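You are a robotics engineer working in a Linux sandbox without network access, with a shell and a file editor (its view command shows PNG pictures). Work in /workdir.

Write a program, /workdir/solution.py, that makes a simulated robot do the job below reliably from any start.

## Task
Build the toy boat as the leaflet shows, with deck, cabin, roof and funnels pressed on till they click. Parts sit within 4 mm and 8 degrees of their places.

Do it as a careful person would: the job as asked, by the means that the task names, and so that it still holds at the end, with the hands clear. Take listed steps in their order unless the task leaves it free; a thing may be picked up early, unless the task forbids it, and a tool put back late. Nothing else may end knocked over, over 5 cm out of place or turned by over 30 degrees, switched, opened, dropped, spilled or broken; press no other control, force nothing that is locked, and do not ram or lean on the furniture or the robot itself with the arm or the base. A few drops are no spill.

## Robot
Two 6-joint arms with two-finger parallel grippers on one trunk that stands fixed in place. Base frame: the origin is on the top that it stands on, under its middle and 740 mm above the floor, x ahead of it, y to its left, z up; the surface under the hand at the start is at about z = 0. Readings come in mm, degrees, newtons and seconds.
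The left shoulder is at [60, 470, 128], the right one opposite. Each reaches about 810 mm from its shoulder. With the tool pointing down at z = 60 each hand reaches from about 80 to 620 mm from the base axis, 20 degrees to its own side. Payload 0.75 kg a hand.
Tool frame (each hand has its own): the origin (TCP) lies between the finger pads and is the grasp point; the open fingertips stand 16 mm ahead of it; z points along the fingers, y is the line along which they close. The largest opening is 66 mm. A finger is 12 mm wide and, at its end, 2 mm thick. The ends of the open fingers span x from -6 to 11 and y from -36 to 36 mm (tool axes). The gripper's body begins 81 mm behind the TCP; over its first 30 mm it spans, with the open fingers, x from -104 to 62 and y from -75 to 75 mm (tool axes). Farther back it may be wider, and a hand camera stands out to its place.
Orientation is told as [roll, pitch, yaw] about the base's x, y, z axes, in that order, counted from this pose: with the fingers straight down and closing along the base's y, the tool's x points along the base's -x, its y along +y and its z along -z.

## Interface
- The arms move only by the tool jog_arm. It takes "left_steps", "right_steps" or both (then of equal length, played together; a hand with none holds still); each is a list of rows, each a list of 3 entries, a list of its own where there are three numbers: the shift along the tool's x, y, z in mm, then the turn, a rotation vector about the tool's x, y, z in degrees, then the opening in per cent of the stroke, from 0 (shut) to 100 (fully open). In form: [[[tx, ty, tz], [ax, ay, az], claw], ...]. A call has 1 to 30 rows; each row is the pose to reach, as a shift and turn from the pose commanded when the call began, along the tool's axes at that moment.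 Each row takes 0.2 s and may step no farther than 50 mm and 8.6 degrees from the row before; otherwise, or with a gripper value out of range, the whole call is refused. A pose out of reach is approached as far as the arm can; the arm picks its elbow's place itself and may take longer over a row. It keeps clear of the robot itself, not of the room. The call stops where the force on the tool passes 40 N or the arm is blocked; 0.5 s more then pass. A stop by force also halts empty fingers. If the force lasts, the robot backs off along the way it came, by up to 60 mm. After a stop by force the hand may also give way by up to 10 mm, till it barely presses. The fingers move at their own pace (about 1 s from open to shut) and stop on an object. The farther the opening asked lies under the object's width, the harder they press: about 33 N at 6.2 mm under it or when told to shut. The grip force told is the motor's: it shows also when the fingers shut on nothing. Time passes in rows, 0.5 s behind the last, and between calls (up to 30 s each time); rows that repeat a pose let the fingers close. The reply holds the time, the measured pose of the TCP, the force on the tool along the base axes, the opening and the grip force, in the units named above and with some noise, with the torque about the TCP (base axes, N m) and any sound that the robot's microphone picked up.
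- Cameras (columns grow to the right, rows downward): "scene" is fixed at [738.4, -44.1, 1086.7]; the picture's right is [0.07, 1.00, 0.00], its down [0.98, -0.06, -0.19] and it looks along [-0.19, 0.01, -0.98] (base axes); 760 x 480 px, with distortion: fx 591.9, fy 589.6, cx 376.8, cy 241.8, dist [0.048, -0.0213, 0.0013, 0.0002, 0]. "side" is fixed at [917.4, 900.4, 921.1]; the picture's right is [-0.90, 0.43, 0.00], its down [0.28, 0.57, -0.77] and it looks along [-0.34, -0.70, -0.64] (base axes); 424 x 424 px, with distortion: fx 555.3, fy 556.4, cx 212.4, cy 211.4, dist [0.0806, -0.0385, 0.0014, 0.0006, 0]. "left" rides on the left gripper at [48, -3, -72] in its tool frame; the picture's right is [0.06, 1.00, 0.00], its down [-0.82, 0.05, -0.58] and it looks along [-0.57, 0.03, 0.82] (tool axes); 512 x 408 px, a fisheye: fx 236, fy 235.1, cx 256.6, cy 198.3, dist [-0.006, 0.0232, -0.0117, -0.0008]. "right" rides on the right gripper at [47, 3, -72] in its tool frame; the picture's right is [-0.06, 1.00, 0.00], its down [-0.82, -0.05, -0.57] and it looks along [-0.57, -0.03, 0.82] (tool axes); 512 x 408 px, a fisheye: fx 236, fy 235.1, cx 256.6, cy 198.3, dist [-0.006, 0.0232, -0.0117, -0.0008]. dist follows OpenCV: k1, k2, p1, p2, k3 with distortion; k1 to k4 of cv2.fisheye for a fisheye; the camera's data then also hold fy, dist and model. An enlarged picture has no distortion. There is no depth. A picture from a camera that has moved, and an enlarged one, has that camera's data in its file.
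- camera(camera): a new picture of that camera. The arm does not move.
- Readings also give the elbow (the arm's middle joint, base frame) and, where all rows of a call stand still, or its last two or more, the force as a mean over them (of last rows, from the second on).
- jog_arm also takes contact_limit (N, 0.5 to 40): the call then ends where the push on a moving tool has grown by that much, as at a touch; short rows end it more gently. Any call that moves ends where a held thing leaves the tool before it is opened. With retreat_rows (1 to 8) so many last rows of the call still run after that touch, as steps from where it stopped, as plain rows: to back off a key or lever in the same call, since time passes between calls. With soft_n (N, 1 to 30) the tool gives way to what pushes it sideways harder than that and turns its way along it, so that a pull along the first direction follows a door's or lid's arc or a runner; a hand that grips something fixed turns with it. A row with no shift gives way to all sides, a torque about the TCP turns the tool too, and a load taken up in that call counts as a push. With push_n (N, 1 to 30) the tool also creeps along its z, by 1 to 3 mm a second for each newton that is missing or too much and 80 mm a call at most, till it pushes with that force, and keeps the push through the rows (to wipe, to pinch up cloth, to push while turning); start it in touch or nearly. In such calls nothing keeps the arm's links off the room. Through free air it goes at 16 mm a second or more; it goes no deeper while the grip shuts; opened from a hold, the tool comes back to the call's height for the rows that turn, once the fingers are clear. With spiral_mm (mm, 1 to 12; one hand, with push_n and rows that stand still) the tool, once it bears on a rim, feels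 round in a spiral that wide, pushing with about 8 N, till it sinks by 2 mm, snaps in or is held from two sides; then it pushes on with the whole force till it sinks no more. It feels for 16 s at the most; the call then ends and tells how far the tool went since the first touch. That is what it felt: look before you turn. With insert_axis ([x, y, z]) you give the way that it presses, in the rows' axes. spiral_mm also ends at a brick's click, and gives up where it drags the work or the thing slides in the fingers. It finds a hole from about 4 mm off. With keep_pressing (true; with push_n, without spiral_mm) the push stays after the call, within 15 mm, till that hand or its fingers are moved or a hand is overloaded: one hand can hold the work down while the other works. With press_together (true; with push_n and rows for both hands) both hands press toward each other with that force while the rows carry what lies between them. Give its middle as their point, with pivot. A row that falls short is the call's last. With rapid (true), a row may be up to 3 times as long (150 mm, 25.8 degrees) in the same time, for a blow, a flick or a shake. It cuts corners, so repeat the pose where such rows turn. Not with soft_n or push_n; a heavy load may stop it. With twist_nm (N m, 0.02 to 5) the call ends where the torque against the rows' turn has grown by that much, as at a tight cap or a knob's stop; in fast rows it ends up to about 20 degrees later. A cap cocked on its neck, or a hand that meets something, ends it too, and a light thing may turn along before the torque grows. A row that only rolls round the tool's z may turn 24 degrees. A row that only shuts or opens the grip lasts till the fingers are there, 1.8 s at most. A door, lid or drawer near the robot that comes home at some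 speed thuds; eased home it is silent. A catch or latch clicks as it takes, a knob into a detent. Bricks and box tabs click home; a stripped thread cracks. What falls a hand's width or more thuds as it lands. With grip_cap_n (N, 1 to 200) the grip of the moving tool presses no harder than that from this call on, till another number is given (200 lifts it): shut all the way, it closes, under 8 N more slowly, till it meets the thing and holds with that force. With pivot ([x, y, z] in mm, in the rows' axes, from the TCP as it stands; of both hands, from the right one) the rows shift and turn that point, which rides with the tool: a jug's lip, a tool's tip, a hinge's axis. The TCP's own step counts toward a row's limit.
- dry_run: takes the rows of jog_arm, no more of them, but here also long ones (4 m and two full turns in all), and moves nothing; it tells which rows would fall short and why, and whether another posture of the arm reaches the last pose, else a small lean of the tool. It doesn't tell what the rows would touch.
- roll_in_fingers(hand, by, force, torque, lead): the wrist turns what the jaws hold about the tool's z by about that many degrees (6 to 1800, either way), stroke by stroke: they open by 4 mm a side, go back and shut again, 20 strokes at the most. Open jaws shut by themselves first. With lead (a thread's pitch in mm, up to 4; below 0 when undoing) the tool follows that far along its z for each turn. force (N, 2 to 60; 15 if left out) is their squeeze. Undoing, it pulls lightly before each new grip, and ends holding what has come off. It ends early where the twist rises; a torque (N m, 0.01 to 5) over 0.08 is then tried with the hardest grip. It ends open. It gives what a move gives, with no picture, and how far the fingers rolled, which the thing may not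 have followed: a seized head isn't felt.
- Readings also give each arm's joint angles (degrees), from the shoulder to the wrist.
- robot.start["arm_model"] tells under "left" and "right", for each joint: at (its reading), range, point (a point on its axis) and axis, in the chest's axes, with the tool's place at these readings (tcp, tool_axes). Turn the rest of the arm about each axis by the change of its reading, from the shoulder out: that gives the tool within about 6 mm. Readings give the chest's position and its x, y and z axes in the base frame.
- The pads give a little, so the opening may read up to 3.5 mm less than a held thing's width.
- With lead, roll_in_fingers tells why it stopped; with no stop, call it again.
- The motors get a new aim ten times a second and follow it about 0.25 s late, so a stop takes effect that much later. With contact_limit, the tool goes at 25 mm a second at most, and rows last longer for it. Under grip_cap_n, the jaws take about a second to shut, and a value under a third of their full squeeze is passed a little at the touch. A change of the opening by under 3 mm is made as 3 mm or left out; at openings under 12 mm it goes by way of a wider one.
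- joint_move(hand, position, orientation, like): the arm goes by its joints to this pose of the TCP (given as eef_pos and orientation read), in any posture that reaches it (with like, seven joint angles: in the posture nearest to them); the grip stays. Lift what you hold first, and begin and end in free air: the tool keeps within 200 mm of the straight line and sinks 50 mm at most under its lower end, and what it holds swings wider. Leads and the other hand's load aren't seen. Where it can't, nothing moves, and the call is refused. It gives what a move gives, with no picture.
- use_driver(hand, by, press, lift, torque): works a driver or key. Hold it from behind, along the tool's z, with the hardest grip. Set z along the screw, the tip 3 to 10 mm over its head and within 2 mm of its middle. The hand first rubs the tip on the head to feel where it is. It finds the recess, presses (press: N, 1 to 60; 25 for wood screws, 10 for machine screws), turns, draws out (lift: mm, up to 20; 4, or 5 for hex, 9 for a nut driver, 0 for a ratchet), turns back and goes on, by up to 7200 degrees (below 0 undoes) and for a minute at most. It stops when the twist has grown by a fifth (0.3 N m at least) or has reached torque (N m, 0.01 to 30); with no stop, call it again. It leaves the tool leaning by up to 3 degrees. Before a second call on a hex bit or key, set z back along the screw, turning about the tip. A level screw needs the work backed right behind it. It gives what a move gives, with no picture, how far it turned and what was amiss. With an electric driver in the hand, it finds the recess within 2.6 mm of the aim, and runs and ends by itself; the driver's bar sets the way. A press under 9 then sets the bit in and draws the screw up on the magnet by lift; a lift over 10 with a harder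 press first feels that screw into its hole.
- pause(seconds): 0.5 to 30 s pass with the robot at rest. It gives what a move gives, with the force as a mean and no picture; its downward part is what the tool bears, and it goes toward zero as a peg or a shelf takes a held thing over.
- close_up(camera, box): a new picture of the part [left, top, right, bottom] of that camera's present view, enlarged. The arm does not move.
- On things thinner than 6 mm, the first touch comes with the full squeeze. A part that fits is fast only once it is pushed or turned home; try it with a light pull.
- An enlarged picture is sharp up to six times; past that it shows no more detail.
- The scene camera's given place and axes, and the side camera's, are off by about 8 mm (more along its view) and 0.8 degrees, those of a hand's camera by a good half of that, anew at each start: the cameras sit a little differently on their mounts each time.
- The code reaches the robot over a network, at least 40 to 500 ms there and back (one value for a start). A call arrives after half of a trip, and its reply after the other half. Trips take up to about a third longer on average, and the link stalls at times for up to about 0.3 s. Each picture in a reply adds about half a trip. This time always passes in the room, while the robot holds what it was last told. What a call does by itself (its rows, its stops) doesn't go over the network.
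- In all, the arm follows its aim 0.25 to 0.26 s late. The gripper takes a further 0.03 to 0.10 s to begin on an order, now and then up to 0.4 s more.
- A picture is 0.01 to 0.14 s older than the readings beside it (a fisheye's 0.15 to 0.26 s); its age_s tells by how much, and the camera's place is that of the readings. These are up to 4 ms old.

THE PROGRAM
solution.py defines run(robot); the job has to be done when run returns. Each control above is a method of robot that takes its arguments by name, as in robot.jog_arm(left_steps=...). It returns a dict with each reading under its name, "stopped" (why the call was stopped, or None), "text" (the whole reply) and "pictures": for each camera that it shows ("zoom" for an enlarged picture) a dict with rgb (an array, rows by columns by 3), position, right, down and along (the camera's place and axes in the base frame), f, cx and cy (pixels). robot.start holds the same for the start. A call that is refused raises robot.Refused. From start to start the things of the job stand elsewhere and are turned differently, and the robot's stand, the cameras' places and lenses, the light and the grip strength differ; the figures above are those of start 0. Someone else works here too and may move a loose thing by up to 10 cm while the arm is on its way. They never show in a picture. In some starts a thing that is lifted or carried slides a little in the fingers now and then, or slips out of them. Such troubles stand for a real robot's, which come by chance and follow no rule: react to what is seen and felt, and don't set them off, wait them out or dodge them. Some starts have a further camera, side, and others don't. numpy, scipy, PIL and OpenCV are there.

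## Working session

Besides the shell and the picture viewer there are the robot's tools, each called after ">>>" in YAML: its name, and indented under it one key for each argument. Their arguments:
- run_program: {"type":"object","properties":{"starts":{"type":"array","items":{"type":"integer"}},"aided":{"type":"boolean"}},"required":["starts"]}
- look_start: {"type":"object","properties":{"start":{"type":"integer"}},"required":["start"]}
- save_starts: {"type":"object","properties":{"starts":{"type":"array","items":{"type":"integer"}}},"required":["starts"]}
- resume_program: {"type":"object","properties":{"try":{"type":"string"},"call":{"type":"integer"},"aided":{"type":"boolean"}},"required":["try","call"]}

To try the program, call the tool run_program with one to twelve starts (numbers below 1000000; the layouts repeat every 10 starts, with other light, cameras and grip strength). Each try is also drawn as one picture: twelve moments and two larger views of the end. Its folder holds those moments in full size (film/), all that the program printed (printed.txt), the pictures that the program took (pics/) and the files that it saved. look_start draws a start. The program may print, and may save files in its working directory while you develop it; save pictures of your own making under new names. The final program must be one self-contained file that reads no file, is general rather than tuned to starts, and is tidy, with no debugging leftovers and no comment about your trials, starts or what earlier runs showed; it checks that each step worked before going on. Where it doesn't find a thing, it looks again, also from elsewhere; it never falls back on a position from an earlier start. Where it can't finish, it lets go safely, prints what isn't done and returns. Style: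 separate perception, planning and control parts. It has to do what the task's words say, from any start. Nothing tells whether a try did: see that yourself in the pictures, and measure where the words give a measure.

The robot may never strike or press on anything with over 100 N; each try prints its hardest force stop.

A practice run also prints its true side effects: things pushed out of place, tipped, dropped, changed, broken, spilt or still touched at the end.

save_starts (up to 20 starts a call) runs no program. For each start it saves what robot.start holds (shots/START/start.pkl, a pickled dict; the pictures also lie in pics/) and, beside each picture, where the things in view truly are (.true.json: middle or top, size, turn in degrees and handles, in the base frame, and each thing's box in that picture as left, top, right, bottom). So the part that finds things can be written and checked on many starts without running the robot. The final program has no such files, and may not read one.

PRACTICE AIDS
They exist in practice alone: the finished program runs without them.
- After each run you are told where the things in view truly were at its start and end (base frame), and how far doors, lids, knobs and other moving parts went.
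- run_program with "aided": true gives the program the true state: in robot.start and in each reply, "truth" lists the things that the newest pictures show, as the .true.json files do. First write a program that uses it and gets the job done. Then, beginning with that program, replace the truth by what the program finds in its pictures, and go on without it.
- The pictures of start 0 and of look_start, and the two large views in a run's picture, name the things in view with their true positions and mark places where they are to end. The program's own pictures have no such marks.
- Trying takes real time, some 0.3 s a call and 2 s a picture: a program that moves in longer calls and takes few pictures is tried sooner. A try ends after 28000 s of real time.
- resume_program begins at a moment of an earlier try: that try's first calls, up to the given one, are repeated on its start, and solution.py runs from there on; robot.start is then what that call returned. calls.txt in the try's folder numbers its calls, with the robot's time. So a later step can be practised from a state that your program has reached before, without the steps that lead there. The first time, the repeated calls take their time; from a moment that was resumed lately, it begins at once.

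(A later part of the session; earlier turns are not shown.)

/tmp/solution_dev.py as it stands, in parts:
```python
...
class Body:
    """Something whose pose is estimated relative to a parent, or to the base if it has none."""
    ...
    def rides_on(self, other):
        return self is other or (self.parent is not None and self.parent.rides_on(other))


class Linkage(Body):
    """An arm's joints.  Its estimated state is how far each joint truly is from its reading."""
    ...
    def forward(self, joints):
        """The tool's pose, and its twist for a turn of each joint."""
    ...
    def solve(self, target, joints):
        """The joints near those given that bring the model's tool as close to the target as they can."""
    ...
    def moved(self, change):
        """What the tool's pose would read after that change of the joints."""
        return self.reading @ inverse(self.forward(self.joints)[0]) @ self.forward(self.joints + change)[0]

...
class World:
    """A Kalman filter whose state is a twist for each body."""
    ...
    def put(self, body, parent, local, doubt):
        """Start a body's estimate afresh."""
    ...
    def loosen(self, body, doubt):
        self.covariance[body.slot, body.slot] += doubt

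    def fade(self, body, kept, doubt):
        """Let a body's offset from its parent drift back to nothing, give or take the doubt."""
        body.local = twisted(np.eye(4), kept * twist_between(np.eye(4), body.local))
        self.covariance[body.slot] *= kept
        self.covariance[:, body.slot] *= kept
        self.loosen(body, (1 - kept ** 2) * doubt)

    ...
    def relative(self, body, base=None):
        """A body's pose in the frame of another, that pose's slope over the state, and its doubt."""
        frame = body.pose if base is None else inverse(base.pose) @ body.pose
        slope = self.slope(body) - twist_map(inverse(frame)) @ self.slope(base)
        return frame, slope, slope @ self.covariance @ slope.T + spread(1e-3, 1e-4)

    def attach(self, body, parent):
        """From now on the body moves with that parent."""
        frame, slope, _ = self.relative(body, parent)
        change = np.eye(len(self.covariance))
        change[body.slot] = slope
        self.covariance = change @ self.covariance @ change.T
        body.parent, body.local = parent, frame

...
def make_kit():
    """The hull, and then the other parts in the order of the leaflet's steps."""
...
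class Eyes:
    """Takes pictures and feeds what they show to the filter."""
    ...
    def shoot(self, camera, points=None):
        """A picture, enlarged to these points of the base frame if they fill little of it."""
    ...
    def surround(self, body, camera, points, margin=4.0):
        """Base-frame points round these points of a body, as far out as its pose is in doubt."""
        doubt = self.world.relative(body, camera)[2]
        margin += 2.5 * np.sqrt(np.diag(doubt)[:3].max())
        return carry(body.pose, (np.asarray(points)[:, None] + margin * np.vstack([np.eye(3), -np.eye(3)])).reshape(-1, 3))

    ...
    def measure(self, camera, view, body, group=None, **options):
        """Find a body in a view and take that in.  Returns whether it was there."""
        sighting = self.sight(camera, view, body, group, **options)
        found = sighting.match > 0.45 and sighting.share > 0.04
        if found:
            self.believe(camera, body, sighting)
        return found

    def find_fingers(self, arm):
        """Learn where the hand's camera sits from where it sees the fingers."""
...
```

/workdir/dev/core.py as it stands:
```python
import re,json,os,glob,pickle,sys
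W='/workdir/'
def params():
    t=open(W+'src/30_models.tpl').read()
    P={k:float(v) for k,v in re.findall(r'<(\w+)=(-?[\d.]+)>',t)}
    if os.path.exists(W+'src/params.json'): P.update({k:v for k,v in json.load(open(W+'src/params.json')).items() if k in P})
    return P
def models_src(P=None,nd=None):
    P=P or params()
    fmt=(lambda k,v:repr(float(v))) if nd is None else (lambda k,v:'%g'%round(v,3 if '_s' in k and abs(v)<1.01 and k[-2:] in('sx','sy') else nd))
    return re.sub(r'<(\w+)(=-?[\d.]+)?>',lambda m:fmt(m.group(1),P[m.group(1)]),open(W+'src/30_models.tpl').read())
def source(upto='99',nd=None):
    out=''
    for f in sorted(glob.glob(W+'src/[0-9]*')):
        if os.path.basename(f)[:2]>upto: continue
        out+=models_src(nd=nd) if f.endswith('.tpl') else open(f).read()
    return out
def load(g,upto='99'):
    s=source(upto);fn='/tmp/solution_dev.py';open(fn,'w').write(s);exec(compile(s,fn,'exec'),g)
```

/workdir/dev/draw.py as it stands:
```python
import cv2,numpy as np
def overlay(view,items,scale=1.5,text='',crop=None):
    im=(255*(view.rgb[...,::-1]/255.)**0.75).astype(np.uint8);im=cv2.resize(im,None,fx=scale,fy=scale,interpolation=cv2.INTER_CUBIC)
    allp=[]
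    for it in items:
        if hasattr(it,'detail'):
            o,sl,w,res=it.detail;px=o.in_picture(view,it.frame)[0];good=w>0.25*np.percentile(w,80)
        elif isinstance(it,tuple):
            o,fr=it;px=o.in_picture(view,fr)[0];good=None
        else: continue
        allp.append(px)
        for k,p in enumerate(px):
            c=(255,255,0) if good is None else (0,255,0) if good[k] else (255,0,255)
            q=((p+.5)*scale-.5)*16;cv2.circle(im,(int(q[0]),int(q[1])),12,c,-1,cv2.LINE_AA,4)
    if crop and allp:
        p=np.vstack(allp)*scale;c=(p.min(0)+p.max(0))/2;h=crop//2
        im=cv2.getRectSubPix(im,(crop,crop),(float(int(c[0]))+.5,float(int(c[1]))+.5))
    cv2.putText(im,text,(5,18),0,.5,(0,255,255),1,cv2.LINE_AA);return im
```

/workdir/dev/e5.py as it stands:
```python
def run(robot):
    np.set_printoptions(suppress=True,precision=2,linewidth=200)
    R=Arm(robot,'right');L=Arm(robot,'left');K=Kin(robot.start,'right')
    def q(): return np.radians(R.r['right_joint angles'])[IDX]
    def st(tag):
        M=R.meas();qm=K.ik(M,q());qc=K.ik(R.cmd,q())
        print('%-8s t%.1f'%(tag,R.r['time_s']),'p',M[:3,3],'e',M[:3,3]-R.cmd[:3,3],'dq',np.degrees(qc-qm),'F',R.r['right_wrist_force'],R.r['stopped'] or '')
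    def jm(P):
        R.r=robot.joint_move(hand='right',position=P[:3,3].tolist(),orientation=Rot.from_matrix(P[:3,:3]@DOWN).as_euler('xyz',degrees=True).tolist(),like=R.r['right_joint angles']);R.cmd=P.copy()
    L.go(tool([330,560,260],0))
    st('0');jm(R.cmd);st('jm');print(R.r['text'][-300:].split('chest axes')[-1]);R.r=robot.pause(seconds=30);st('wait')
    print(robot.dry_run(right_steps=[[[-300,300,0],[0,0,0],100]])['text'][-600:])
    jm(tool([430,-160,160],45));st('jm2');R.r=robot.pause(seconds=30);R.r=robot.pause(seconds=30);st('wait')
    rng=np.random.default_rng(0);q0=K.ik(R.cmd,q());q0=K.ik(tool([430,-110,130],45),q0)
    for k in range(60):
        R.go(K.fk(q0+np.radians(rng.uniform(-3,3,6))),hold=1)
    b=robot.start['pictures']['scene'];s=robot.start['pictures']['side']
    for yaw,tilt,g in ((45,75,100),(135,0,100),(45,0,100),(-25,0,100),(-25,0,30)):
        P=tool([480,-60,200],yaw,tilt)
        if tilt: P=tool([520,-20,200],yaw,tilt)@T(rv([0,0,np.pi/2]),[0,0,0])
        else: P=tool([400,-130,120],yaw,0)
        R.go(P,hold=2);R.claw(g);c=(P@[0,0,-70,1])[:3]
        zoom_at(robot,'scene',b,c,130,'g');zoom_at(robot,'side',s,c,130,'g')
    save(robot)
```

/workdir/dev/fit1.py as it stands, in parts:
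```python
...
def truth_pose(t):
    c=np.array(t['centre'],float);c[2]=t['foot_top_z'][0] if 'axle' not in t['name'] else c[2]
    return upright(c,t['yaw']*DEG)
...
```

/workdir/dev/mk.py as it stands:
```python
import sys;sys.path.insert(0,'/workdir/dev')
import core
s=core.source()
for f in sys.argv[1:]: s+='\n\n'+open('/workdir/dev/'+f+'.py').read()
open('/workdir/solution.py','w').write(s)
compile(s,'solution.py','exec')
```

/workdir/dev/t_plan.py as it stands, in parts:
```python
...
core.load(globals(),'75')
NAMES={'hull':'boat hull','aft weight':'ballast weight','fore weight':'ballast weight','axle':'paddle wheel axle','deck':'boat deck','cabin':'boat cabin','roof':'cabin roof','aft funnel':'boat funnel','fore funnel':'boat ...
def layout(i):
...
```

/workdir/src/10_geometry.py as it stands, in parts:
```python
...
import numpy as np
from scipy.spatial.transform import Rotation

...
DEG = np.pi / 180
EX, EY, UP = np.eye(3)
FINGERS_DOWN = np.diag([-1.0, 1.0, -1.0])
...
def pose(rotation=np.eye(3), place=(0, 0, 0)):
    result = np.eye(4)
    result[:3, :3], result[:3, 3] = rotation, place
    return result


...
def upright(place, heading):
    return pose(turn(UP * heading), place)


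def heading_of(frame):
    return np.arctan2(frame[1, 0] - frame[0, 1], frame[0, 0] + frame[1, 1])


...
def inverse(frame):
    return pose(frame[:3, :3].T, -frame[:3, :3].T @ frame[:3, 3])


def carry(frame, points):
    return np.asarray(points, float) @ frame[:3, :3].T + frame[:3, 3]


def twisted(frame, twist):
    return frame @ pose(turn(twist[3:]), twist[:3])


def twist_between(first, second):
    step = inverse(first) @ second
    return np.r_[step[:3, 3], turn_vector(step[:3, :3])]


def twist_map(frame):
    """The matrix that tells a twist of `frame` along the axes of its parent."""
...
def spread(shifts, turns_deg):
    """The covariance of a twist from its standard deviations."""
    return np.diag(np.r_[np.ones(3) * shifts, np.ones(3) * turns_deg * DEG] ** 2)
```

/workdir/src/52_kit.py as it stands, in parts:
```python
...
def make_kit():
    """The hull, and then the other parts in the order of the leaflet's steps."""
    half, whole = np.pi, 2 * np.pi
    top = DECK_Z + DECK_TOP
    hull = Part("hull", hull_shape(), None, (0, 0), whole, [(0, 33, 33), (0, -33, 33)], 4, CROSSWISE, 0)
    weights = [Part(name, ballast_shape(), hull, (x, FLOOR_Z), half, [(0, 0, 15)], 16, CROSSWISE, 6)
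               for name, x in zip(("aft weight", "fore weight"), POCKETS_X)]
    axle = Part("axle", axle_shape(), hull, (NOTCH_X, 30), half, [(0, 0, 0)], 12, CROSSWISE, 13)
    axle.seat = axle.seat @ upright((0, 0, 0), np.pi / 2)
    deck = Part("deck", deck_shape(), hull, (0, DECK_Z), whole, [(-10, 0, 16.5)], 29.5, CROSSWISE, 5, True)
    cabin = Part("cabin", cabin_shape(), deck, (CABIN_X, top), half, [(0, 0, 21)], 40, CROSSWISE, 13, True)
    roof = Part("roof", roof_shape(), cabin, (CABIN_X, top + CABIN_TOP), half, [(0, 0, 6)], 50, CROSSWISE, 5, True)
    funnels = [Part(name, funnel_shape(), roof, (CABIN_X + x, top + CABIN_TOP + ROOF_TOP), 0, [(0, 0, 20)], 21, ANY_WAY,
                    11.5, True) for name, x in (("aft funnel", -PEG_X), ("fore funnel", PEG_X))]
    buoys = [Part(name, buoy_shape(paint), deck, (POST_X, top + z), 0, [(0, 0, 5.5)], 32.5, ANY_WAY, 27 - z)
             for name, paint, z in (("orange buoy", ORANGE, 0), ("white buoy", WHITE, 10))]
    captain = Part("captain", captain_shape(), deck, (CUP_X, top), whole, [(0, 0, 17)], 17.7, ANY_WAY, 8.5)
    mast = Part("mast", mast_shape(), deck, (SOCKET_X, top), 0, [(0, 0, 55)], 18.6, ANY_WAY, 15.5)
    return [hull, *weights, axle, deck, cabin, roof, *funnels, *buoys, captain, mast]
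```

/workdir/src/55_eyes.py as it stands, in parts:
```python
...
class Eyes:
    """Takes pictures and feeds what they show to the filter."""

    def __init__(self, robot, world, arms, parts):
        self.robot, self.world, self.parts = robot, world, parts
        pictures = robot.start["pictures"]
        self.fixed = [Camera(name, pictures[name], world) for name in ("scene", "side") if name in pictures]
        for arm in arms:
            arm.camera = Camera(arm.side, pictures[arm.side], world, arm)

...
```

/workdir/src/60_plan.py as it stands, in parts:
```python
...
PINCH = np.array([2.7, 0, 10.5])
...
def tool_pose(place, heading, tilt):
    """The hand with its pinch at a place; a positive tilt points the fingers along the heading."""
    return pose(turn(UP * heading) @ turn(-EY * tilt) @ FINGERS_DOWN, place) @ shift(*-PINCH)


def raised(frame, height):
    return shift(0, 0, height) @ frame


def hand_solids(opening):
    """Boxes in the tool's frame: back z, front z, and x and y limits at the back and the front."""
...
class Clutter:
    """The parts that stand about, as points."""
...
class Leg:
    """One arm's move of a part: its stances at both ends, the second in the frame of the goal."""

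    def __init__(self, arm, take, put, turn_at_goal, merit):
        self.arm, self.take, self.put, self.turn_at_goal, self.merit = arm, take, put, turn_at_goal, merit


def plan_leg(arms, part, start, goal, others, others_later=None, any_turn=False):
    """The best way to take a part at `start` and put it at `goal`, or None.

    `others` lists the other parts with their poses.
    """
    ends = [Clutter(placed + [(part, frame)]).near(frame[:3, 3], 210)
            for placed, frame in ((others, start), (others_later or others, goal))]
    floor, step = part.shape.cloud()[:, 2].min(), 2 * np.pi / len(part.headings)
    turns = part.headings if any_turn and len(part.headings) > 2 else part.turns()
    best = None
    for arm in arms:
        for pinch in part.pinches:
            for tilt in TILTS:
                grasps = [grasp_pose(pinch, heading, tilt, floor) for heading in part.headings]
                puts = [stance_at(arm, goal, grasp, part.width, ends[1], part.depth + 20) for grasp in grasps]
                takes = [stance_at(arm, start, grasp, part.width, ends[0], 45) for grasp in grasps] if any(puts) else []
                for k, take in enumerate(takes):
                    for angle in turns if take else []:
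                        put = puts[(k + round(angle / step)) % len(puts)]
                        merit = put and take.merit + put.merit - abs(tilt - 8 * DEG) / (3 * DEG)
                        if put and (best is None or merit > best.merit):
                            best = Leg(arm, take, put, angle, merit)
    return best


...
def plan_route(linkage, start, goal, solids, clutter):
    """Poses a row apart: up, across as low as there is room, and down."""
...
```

```bash
cd /workdir && cat > src/70_arm.py <<'E'


# ======================================================================================
# Control: one arm with soft, sticky joints
# ======================================================================================

STROKE = 66.0
SAG = np.array([0, -1.3, -0.5, 0, 0, 0]) * DEG
SLIDING = np.array([0.13, 1.05, 0.42, 0.1, 0.2, 0.15]) * DEG
STICKING = np.array([0.2, 1.35, 0.55, 0.3, 0.42, 0.3]) * DEG
STIFFNESS = np.array([230, 200, 230, 40, 105, 8]) * 1000.0
CREEP_TIME = 27.0
HAND_PLAY = spread(0.35, 0.12)


def read_pose(reply, side):
    rotation = Rotation.from_euler("xyz", reply[side + "_orientation"], degrees=True).as_matrix()
    return pose(rotation @ FINGERS_DOWN, reply[side + "_eef_pos"])


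class Arm:
    """Moves the true hand, as the filter knows it, by leading each joint by its sag and friction."""

    def __init__(self, robot, side, world):
        start = robot.start
        self.robot, self.side, self.world = robot, side, world
        chest = pose(np.array(start["chest axes"], float).T, start["chest position"])
        self.linkage = Linkage(side + " arm", start["arm_model"][side], chest)
        world.put(self.linkage, None, np.eye(4), np.diag(np.array([0.7, 0.7, 1, 1.3, 1.6, 2.5]) * DEG) ** 2)
        self.hand = world.put(Body(side + " hand"), self.linkage, np.eye(4), HAND_PLAY)
        self.clicks, self.camera, self.held = 0, None, None
        self.take(start)
        self.command, self.opening, self.sag = self.linkage.reading, STROKE, SAG.copy()

    def take(self, reply):
        self.angles = reply[self.side + "_joint angles"]
        self.linkage.take(read_pose(reply, self.side), np.radians(self.angles)[Linkage.TURNING])
        self.width, self.force = reply[self.side + "_grip_width"], np.array(reply[self.side + "_wrist_force"], float)
        self.stopped = reply["stopped"]
        self.clicks += "click" in reply["text"]

    def engage(self):
        """Command a pose outright, so that the command is known from here on."""
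        self.command = self.linkage.moved(self.sag)
        angles = Rotation.from_matrix(self.command[:3, :3] @ FINGERS_DOWN).as_euler("xyz", degrees=True)
        self.take(self.robot.joint_move(hand=self.side, position=self.command[:3, 3].tolist(),
                                        orientation=angles.tolist(), like=self.angles))

    def send(self, commands, opening=None):
        """Play commanded poses as rows.  Returns False if the call was stopped."""
        self.opening = self.opening if opening is None else float(np.clip(opening, 0, STROKE))
        rows, last = [], self.command
        for command in commands:
            step = twist_between(last, command)
            count = int(max(np.linalg.norm(step[:3]) / 48, np.linalg.norm(step[3:]) / (8.3 * DEG))) + 1
            rows += [twisted(last, step * (k + 1) / count) for k in range(count)]
            last = command
        before = self.linkage.joints
        for batch in np.array_split(rows, len(rows) // 22 + 1):
            steps = [twist_between(self.command, row) for row in batch]
            steps = [[s[:3].tolist(), np.degrees(s[3:]).tolist(), 100 * self.opening / STROKE] for s in steps]
            self.take(self.robot.jog_arm(**{self.side + "_steps": steps}))
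            self.command = self.linkage.reading if self.stopped else batch[-1]
            if self.stopped:
                break
        travel = np.linalg.norm(self.linkage.joints - before)
        self.world.fade(self.hand, np.exp(-travel / (25 * DEG)), HAND_PLAY)
        return not self.stopped

    def grip(self, opening):
        """Open or shut the fingers, with the arm at ease."""
        return self.send([self.command], opening)

    def lead(self):
        """How far each joint's command lies ahead of the joint."""
        linkage = self.linkage
        aim = linkage.forward(linkage.joints)[0] @ inverse(linkage.reading) @ self.command
        return linkage.solve(aim, linkage.joints) - linkage.joints

    def change_for(self, target, change=np.zeros(6)):
        """The change of the joints that brings the true hand to the target."""
        linkage = self.linkage
        aim = linkage.forward(linkage.joints)[0] @ inverse(linkage.reading) @ target @ inverse(self.hand.local)
        return linkage.solve(aim, linkage.joints + linkage.offsets + change) - linkage.joints - linkage.offsets

    def lead_for(self, force):
        """The lead with which the pinch pushes on something with a force told in the base frame."""
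        force = force @ self.hand.pose[:3, :3]
        return self.linkage.slope.T @ np.r_[force, np.cross(PINCH, force)] / STIFFNESS

    def follow(self, targets, opening=None, push=0.0):
        """Move the true hand through poses a row apart; at the last, push down with so many newtons."""
        changes = [np.zeros(6)]
        for target in targets:
            changes.append(self.change_for(target, changes[-1]))
        ways = np.tanh(np.diff(changes, axis=0) / (0.05 * DEG))
        leads = [self.sag + SLIDING * way for way in (ways[0], *ways, ways[-1])]
        leads[-1] = leads[-1] + self.lead_for(-UP * push)
        before = self.linkage.joints
        done = self.send([self.linkage.moved(change + lead) for change, lead in zip(changes + changes[-1:], leads)], opening)
        if done and not push:
            sliding = (np.abs(self.linkage.joints - before) > 0.7 * DEG) & (np.abs(ways[-1]) > 0.9)
            surprise = np.clip(self.lead() - leads[-1], -0.6 * STICKING, 0.6 * STICKING)
            self.sag += np.array([0.1, 0.4, 0.4, 0.2, 0.2, 0.1]) * sliding * surprise
        return done

    def go(self, target, pace=25.0, **options):
        """Move the true hand along a straight line, `pace` mm a row."""
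        start = self.hand.pose
        step = twist_between(start, target)
        count = int(max(np.linalg.norm(step[:3]) / pace, np.linalg.norm(step[3:]) / (6 * DEG))) + 1
        return self.follow([twisted(start, step * (k + 1) / count) for k in range(count)], **options)

    def press(self, force, rows=4):
        """Push straight down where the hand is, rising to that force over the rows."""
        down = np.linalg.solve(self.linkage.slope, np.r_[-UP @ self.hand.pose[:3, :3], 0, 0, 0])
        lead = self.sag + SLIDING * np.tanh(down / (0.05 * DEG))
        return self.send([self.linkage.moved(lead + self.lead_for(-UP * force * min(1, (k + 1) / rows)))
                          for k in range(rows + 2)])

    def ease(self):
        """Stop pushing."""
        return self.send([self.linkage.moved(self.sag)])

    def trim(self, tip, target, tolerance, tries=8):
        """Bring a frame that rides on the hand to a target, within tolerances along its axes.

        A joint that breaks free jumps by about a millimetre, so the last of the way is crept.
        """
        for _ in range(tries):
            miss = twist_between(self.hand.pose @ tip, target) / tolerance
            if np.abs(miss).max() <= 1:
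                return True
            slope = twist_map(inverse(tip)) @ self.linkage.slope / tolerance[:, None]
            leads, seconds = creep_plan(slope, miss)
            if seconds < 14:
                self.send([self.linkage.moved(self.sag + leads)] * int(np.clip(5 * seconds - 5, 1, 21)))
            else:
                change = sparse_change(slope, miss)
                lead = np.sign(change) * np.maximum(np.abs(change) + SLIDING, 1.05 * STICKING)
                self.send([self.linkage.moved(self.sag + lead)] * 2)
        return False


def creep_plan(slope, miss):
    """The leads, within the joints' friction, that soonest make up the miss, and how long that takes."""
    rates = 0.75 * STICKING / CREEP_TIME
    for seconds in (1.5, 2.2, 3.3, 5, 7, 10, 13, 20):
        shares = lsq_linear(np.vstack([slope * rates * seconds, 0.1 * np.eye(6)]), np.r_[miss, np.zeros(6)], (-1, 1)).x
        if np.abs(slope @ (shares * rates * seconds) - miss).max() < 0.7:
            break
    return shares * rates * CREEP_TIME, seconds


def sparse_change(slope, miss):
    """The joint change that leaves the least miss, when each joint that jumps has its price."""
    best, least = np.zeros(6), np.inf
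    for chosen in range(1, 64):
        moving = [k for k in range(6) if chosen >> k & 1]
        part = slope[:, moving]
        change = np.linalg.solve(part.T @ part + np.eye(len(moving)) / (2 * DEG) ** 2, part.T @ miss)
        scatter = np.linalg.norm(part * (STICKING - SLIDING)[moving], axis=0)
        cost = np.sum((part @ change - miss) ** 2) + np.sum(scatter ** 2) / 4
        if cost < least:
            best, least = np.zeros(6), cost
            best[moving] = change
    return best
E
sed -i 's/^from scipy.spatial.transform import Rotation/from scipy.optimize import lsq_linear\nfrom scipy.spatial.transform import Rotation/' src/10_geometry.py
python - <<'E'
s=open('/workdir/src/60_plan.py').read()
s=s.replace('''    """One arm's move of a part: its stances at both ends, the second in the frame of the goal."""

    def __init__(self, arm, take, put, turn_at_goal, merit):
        self.arm, self.take, self.put, self.turn_at_goal, self.merit = arm, take, put, turn_at_goal, merit
''','''    """One arm's move of a part: its stances at both ends, and how the part ends turned on its goal."""

    def __init__(self, arm, take, put, merit):
        self.arm, self.take, self.put, self.merit = arm, take, put, merit
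        self.turn = put.grasp @ inverse(take.grasp)
''').replace("Leg(arm, take, put, angle, merit)","Leg(arm, take, put, merit)")
open('/workdir/src/60_plan.py','w').write(s)
E
cat > src/80_build.py <<'E'


# ======================================================================================
# Control: taking parts and putting them on
# ======================================================================================

BERTH = upright((400, -30, 0), 125 * DEG)
LOOSE = np.r_[1, 1, 1.2, np.array([2, 2, 2]) * DEG]


class Trouble(Exception):
    """A step did not work out."""


class Builder:
    def __init__(self, robot):
        self.robot, self.world, self.parts = robot, World(), make_kit()
        self.hull = self.parts[0]
        self.hull.seated = True
        self.arms = [Arm(robot, side, self.world) for side in ("right", "left")]
        self.eyes = Eyes(robot, self.world, self.arms, self.parts)

    def boat(self):
        return [part for part in self.parts if part.seated]

    def standing(self, apart):
        """The parts that are not carried along with `apart`, with their poses."""
        return [(part, part.pose) for part in self.parts if part.slot and not (apart and part.rides_on(apart))]

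    # ---- moving about ----

    def travel(self, arm, goal, opening=None):
        solids = hand_solids(max(arm.width, opening or 0))
        if arm.held:
            corners = carry(arm.held.local, arm.held.shape.cloud())
            (x0, y0, z0), (x1, y1, z1) = corners.min(0), corners.max(0)
            solids = np.vstack([solids, [z0, z1] + [x0, x1, y0, y1] * 2])
        route = plan_route(arm.linkage, arm.hand.pose, goal, solids, Clutter(self.standing(arm.held)))
        if not arm.follow(route, opening):
            raise Trouble("the arm was stopped on its way: " + arm.stopped)

    def park(self, arm):
        side = np.sign(arm.linkage.shoulder[1])
        goal = tool_pose((350, 550 * side, 190), 15 * DEG * side, 0)
        if np.linalg.norm(arm.hand.pose[:3, 3] - goal[:3, 3]) > 30:
            self.travel(arm, goal)

    def make_way_for(self, arm):
        for other in self.arms:
            if other is not arm:
                self.park(other)

    def start_up(self):
        for arm in self.arms:
            arm.engage()
            self.park(arm)
            for opening in (50, 20):
                arm.grip(opening)
                self.eyes.find_fingers(arm)

    # ---- looking ----

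    def look_at(self, arm, part):
        camera = arm.camera
        view = self.eyes.shoot(camera, self.eyes.surround(part, camera, part.shape.cloud()[::7]))
        if not self.eyes.measure(camera, view, part, self.boat() if part is self.hull else None):
            raise Trouble(f"the {part.name} is not where it was")

    def look_at_seat(self, arm, part):
        camera, cloud = arm.camera, part.shape.cloud()[::7]
        self.world.loosen(part, spread(0.3, 0.6))
        seat = carry(inverse(part.support.seat) @ part.seat, cloud)
        view = self.eyes.shoot(camera, np.vstack([self.eyes.surround(part, camera, cloud),
                                                  self.eyes.surround(part.support, camera, seat, 14)]))
        if not self.eyes.measure(camera, view, part):
            raise Trouble(f"the {part.name} is not in the hand")
        found = self.eyes.measure(camera, view, self.hull, self.boat())
        if part.support is not self.hull:
            self.eyes.measure(camera, view, part.support)
        return found

    # ---- taking and putting ----

    def take(self, part, leg, lift=40):
        arm, grasp = leg.arm, leg.take.grasp
        self.make_way_for(arm)
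        self.travel(arm, raised(part.pose @ grasp, 45), leg.take.opening)
        self.look_at(arm, part)
        arm.go(raised(part.pose @ grasp, 20), 10)
        self.look_at(arm, part)
        arm.go(raised(part.pose @ grasp, 1.5), 4)
        arm.trim(inverse(grasp), part.pose, LOOSE)
        arm.ease()
        miss = twist_between(part.pose @ grasp, arm.hand.pose)
        arm.grip(0)
        if not -5 < arm.width - part.width < 2.5:
            raise Trouble(f"the fingers did not get the {part.name}")
        arm.held = self.world.put(part, arm.hand, inverse(twisted(grasp, miss * (1, 0, 1, 0, 1, 0))), spread(1, 1.5))
        arm.go(raised(arm.hand.pose, lift), 8)

    def let_go(self, arm, opening, lift=40):
        part = arm.held
        arm.ease()
        self.world.attach(part, None)
        arm.held = None
        arm.grip(opening)
        arm.go(raised(arm.hand.pose, lift), 8)

    def set_down(self, part, leg, goal):
        arm, goal = leg.arm, goal @ leg.turn
        self.travel(arm, raised(goal, 6) @ inverse(part.local))
        self.world.loosen(part, spread(0.3, 0.6))
        self.look_at(arm, part)
        arm.go(raised(goal, -1) @ inverse(part.local), 2, push=2)
        self.let_go(arm, leg.put.opening)
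        self.world.put(part, None, upright(np.r_[part.pose[:2, 3], goal[2, 3]], heading_of(part.pose)),
                       spread((2, 2, 0.3), (0.3, 0.3, 2)))
        self.look_at(arm, part)

    def move(self, part, goal, arms=None):
        leg = plan_leg(arms or self.arms, part, part.pose, goal, self.standing(part))
        self.take(part, leg, 3 if part is self.hull else 25)
        self.set_down(part, leg, goal)

    def seat(self, part, leg):
        arm = leg.arm
        part.seat = part.seat @ leg.turn

        def hand_at(height):
            return raised(part.target(), height) @ inverse(part.local)

        def miss():
            return twist_between(part.target(), part.pose)

        self.travel(arm, hand_at(part.depth + 22))
        self.look_at_seat(arm, part)
        for attempt in range(5):
            arm.go(hand_at(part.depth + 4), 4)
            self.look_at_seat(arm, part)
            arm.trim(part.local, raised(part.target(), part.depth + 3), np.r_[0.3, 0.3, 2, np.array([1, 1, 0.6]) * DEG])
            self.note("hover", part, miss())
            self.look_at_seat(arm, part)
            self.note("seen", part, miss())
            arm.go(hand_at(0), 1.5, push=3)
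            self.note("down", part, miss(), arm)
            if miss()[2] < max(part.depth - 2.5, 3.5):
                break
        else:
            raise Trouble(f"the {part.name} does not go in")
        for force in (8, 16, 24, 32) if part.clicks else (4,):
            arm.press(force)
            self.note("press %d" % force, part, miss(), arm)
        self.look_at_seat(arm, part)
        self.note("seen", part, miss())
        self.let_go(arm, leg.put.opening, 25)
        self.world.put(part, part.support, inverse(part.support.seat) @ part.seat, spread(1, 1.5))
        self.look_at_seat(arm, part)
        self.note("after", part, miss())
        part.seated = True

    def note(self, *what):
        pass
E
cat > dev/harness.py <<'E'
# ---------------- development only ----------------
import pickle,io,sys,time,os,json
sys.path.insert(0,'/workdir/dev')
from draw import overlay
np.set_printoptions(suppress=True,precision=1,linewidth=200)
NAMES={'hull':'boat hull','aft weight':'ballast weight','fore weight':'ballast weight','axle':'paddle wheel axle','deck':'boat deck','cabin':'boat cabin','roof':'cabin roof','aft funnel':'boat funnel','fore funnel':'boat funnel','orange buoy':'orange lifebuoy','white buoy':'white lifebuoy','captain':'toy captain','mast':'boat mast'}
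def truth_pose(t):
    c=np.array(t['centre'],float);c[2]=t['foot_top_z'][0] if 'axle' not in t['name'] else c[2]
    return upright(c,t['yaw']*DEG)
class Spy:
    def __init__(s,robot,n=0): s.r=robot;s.start=robot.start;s.Refused=robot.Refused;s.n=n;s.truth=[];s.t=0;s.seen=set()
    def __getattr__(s,name):
        def call(**k):
            r=getattr(s.r,name)(**k);s.n+=1;s.t=r.get('time_s',s.t)
            if 'truth' in r and r.get('pictures'): T=r['truth'];s.truth=T['things'] if isinstance(T,dict) else T
            extra={k:v for k,v in r.items() if k in('sound','sounds','heard')}
            tail=r['text'].split('chest axes')[-1].split('\n',1)[-1].strip() if 'chest axes' in r['text'] and not r.get('pictures') else ''
            if r['stopped'] or extra or tail: print('   !',s.n,name,r['stopped'],extra,tail[:200])
            return r
        return call
SPY=None
class P(pickle.Pickler):
    def persistent_id(s,o):
        if o is SPY: return 'robot'
        if isinstance(o,type) and globals().get(o.__name__) is o and o.__module__==__name__: return o.__name__
class U(pickle.Unpickler):
    def persistent_load(s,n): return SPY if n=='robot' else globals()[n]
def checkpoint(B,tag):
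    P(open('cp_%s.pkl'%tag.replace(' ','_'),'wb')).dump((SPY.n,B));print('== checkpoint',tag,'call',SPY.n,'t',SPY.t,'real %.0f'%(time.time()-T0))
def restore(path):
    SPY.n,B=U(open(path,'rb')).load();return B
T0=time.time()
_sight=Eyes.sight
def sight(self,camera,view,body,group=None,**k):
    e=self.world.relative(body,camera)[0];t=time.process_time();s=_sight(self,camera,view,body,group,**k);d=twist_between(e,s.frame)
    print('     see %d %s %s%s m%.2f c%.2f s%.2f'%(SPY.n,camera.name,body.name,'+' if group and len(group)>1 else '',s.match,s.colour,s.share),d[:3],d[3:]/DEG,'%.1fs'%(time.process_time()-t))
    view.marks=getattr(view,'marks',[])+[s]
    cv2.imwrite('fit_%04d.jpg'%SPY.n,overlay(view,view.marks,1.25,'%d %s'%(SPY.n,body.name)))
    return s
Eyes.sight=sight
def note(self,what,part,miss,arm=None):
    print('  ',SPY.n,what,part.name,miss[:3],miss[3:]/DEG,*(('F',arm.force,'w',arm.width) if arm else ()))
Builder.note=note
_trim=Arm.trim
def trim(self,tip,target,tol,**k):
    n,t=SPY.n,SPY.t;a=twist_between(self.hand.pose@tip,target);r=_trim(self,tip,target,tol,**k);m=twist_between(self.hand.pose@tip,target)
    print('     trim',r,SPY.n-n,'calls %.0fs'%(SPY.t-t),a[:3],'->',m[:3],m[3:]/DEG,'sag',(self.sag/DEG).round(2).tolist());return r
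Arm.trim=trim
def begin(robot):
    global SPY;SPY=Spy(robot);return SPY
def cheat(B):
    SPY.camera(camera='scene');S=list(SPY.truth)
    for p in B.parts:
        t=next(t for t in S if t['name']==NAMES[p.name]);S.remove(t);B.world.put(p,None,truth_pose(t),spread((2,2,.4),(.3,.3,2)))
def truth_rel(B):
    SPY.camera(camera='scene');S=SPY.truth;h=[t for t in S if t['name']=='boat hull']
    H=truth_pose(h[0]) if h else B.hull.pose
    print('   truth hull',H[:3,3],heading_of(H)/DEG,'est',B.hull.pose[:3,3],'%.1f'%(heading_of(B.hull.pose)/DEG))
    for t in S:
        c=carry(inverse(H),t['centre'])
        if abs(c[0])<120 and abs(c[1])<60 and 'yaw' in t and 'hull' not in t['name']: print('      ',t['name'],c,t['foot_top_z'],round(t['yaw']-heading_of(H)/DEG),t['tilt'])
def show_leg(leg,start,goal):
    a,b=start@leg.take.grasp,goal@leg.put.grasp;h=lambda t:np.arctan2(-t[0,1],t[1,1])/DEG
    print('   leg %s t%d h%d>%d m%.0f/%.0f open %d/%d'%(leg.arm.side[0],np.arctan2(leg.take.grasp[:3,2]@np.cross(leg.take.grasp[:3,1],UP),-leg.take.grasp[2,2])/DEG,h(a),h(b),leg.take.merit,leg.put.merit,leg.take.opening,leg.put.opening))
E
cat > dev/f1.py <<'E'
def run(robot):
    B=Builder(begin(robot));B.start_up();cheat(B);checkpoint(B,'up')
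    for a in B.arms: print(twist_between(a.camera.mount,a.camera.local)*np.r_[1,1,1,[1/DEG]*3])
    B.move(B.hull,BERTH,B.arms[:1]);truth_rel(B);checkpoint(B,'hull')
    for p in B.parts[1:5]:
        leg=plan_leg(B.arms,p,p.pose,p.target(),B.standing(p));show_leg(leg,p.pose,p.target())
        B.take(p,leg);checkpoint(B,p.name+' held');B.seat(p,leg);B.park(leg.arm);truth_rel(B);checkpoint(B,p.name)
E
python dev/mk.py harness f1
```

```text
(no output)
```

>>> run_program:
  starts: [3]
  aided: true

```text
start 3: the program crashed; ended at 230 s after 124 calls; force stops 0; side effects: boat ballast1 is still touched; picture: runs/013_start3/film.png
truly, at the start (base frame, mm): boat hull middle [481.0, -47.0, 20.0], turned 89.0 degrees; ballast weight middle [611.0, -302.0, 15.0], turned 174.0 degrees; ballast weight middle [617.0, -252.0, 15.0], turned 174.0 degrees; paddle wheel axle middle [495.0, -260.0, 31.0], turned 174.0 degrees; boat mast middle [429.0, 258.0, 51.0], turned 92.0 degrees; toy captain middle [484.0, 261.0, 25.0], turned 92.0 degrees; orange lifebuoy middle [547.0, 255.0, 9.0], turned 92.0 degrees; white lifebuoy middle [611.0, 258.0, 9.0], turned 92.0 degrees; boat deck middle [513.0, -369.0, 22.0], turned 174.0 degrees; boat cabin middle [609.0, 151.0, 24.0], turned 92.0 degrees; cabin roof middle [529.0, 147.0, 15.0], turned 92.0 degrees; boat funnel middle [435.0, 118.0, 22.0], turned 92.0 degrees; boat funnel middle [432.0, 176.0, 22.0], turned 92.0 degrees; boat leaflet middle [198.0, 119.0, 133.0], turned 89.0 degrees; small red t-shirt middle [204.0, -254.0, 11.0], its own corners (two of the hem, then the upper outer ends) [[95.0, -281.0, 12.0], [95.0, -207.0, 8.0], [174.0, -188.0, 9.0], [176.0, -319.0, 11.0]], the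 middle of its top edge [92.0, -259.0, 8.0], 27% lying open; deck parts tray middle [524.0, -318.0, 7.0], turned 84.0 degrees
truly, at the end (base frame, mm): boat hull middle [401.0, -28.0, 20.0], turned 124.0 degrees; ballast weight middle [438.0, -85.0, 16.0], turned 125.0 degrees; ballast weight middle [386.0, 0.0, 23.0], turned -57.0 degrees; paddle wheel axle middle [495.0, -260.0, 31.0], turned 174.0 degrees; boat mast middle [429.0, 258.0, 51.0], turned 92.0 degrees; toy captain middle [484.0, 261.0, 25.0], turned 92.0 degrees; orange lifebuoy middle [547.0, 255.0, 9.0], turned 92.0 degrees; white lifebuoy middle [611.0, 258.0, 9.0], turned 92.0 degrees; boat deck middle [513.0, -369.0, 22.0], turned 174.0 degrees; boat cabin middle [609.0, 151.0, 24.0], turned 92.0 degrees; cabin roof middle [529.0, 147.0, 15.0], turned 92.0 degrees; boat funnel middle [435.0, 118.0, 22.0], turned 92.0 degrees; boat funnel middle [432.0, 176.0, 22.0], turned 92.0 degrees; boat leaflet middle [198.0, 119.0, 133.0], turned 89.0 degrees; cabin parts tray middle [522.0, 192.0, 9.0], turned 92.0 degrees; small red t-shirt middle [204.0, -254.0, 11.0], its own corners (two of the hem, then the upper outer ends) [[95.0, -281.0, 12.0], [95.0, -207.0, 8.0], [174.0, -188.0, 9.0], [176.0, -319.0, 11.0]], the middle of its top edge [92.0, -259.0, 8.0], 27% lying open
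0], [0.0, 0.0, 1.0]]
   ! 113 jog_arm None {} : [[1.0, 0.0, 0.0], [0.0, 1.0, 0.0], [0.0, 0.0, 1.0]]
   ! 114 jog_arm None {} : [[1.0, 0.0, 0.0], [0.0, 1.0, 0.0], [0.0, 0.0, 1.0]]
   ! 115 jog_arm None {} : [[1.0, 0.0, 0.0], [0.0, 1.0, 0.0], [0.0, 0.0, 1.0]]
     trim False 8 calls 10s [ 2.3 -1.   1.4] -> [0.5 0.7 0.9] [ 2.   0.3 -0.4] sag [-0.01, -1.4, -0.76, 0.15, 0.3, 0.0]
   115 hover fore weight [-0.5 -0.7  8.2] [-2.  -0.3  0.4]
     see 116 right fore weight m0.76 c0.51 s1.00 [ 0.1 -0.   0.2] [ 1.7 -0.1  0.4] 0.2s
     see 116 right hull+ m0.83 c0.00 s0.07 [ 0.5  0.1 -0. ] [-0.1  0.  -0.1] 0.1s
   116 seen fore weight [-2.8  0.6  8.4] [-0.6 -0.5  1. ]
   ! 117 jog_arm None {} : [[1.0, 0.0, 0.0001], [0.0, 1.0, 0.0], [-0.0001, 0.0, 1.0]]
   117 down fore weight [-1.1  1.   5.1] [ 0.4  0.3 -0.1] F [5.1 6.3 3.7] w 15.1
   ! 118 jog_arm None {} : [[1.0, 0.0, 0.0], [0.0, 1.0, 0.0], [0.0, 0.0, 1.0]]
     see 119 right fore weight m0.75 c0.43 s1.00 [0.1 0.1 0.1] [ 0.4 -0.  -0. ] 0.2s
     see 119 right hull+ m0.83 c0.00 s0.07 [-0.   0.3  0.1] [-0.   0.1 -0.1] 0.1s
   ! 120 jog_arm None {} : [[1.0, 0.0, 0.0], [0.0, 1.0, 0.0], [0.0, 0.0, 1.0]]
   ! 121 jog_arm None {} : [[1.0, 0.0, 0.0], [0.0, 1.0, 0.0], [0.0, 0.0, 1.0]]
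   ! 122 jog_arm None {} : [[1.0, 0.0, 0.0], [0.0, 1.0, 0.0], [0.0, 0.0, 1.0]]
     trim True 3 calls 5s [ 2.5 -1.   0.3] -> [ 0.2 -0.3 -0.8] [ 0.2  0.1 -0. ] sag [-0.01, -1.4, -0.76, 0.15, 0.35, 0.0]
   122 hover fore weight [-0.2  0.3  9.8] [-0.2 -0.1  0. ]
     see 123 right fore weight m0.77 c0.48 s1.00 [-0.   0.  -0.1] [-0.1 -0.   0.1] 0.2s
     see 123 right hull+ m0.85 c0.00 s0.07 [ 0.1 -0.2 -0.2] [-0.2 -0.1 -0.1] 0.1s
   123 seen fore weight [-2.3  1.4  9.9] [-0.4 -0.2  0.1]
   ! 124 jog_arm None {} : [[1.0, 0.0, 0.0001], [0.0, 1.0, 0.0], [-0.0001, 0.0, 1.0]]
   124 down fore weight [-0.7  1.4  5.3] [ 0.5  0.1 -0.1] F [4.  5.1 6.5] w 15.1
Traceback (most recent call last):
  File "solution.py", line 1611, in run
    B.take(p,leg);checkpoint(B,p.name+' held');B.seat(p,leg);B.park(leg.arm);truth_rel(B);checkpoint(B,p.name)
                                               ~~~~~~^^^^^^^
  File "solution.py", line 1523, in seat
    raise Trouble(f"the {part.name} does not go in")
<run_path>.Trouble: the fore weight does not go in
```

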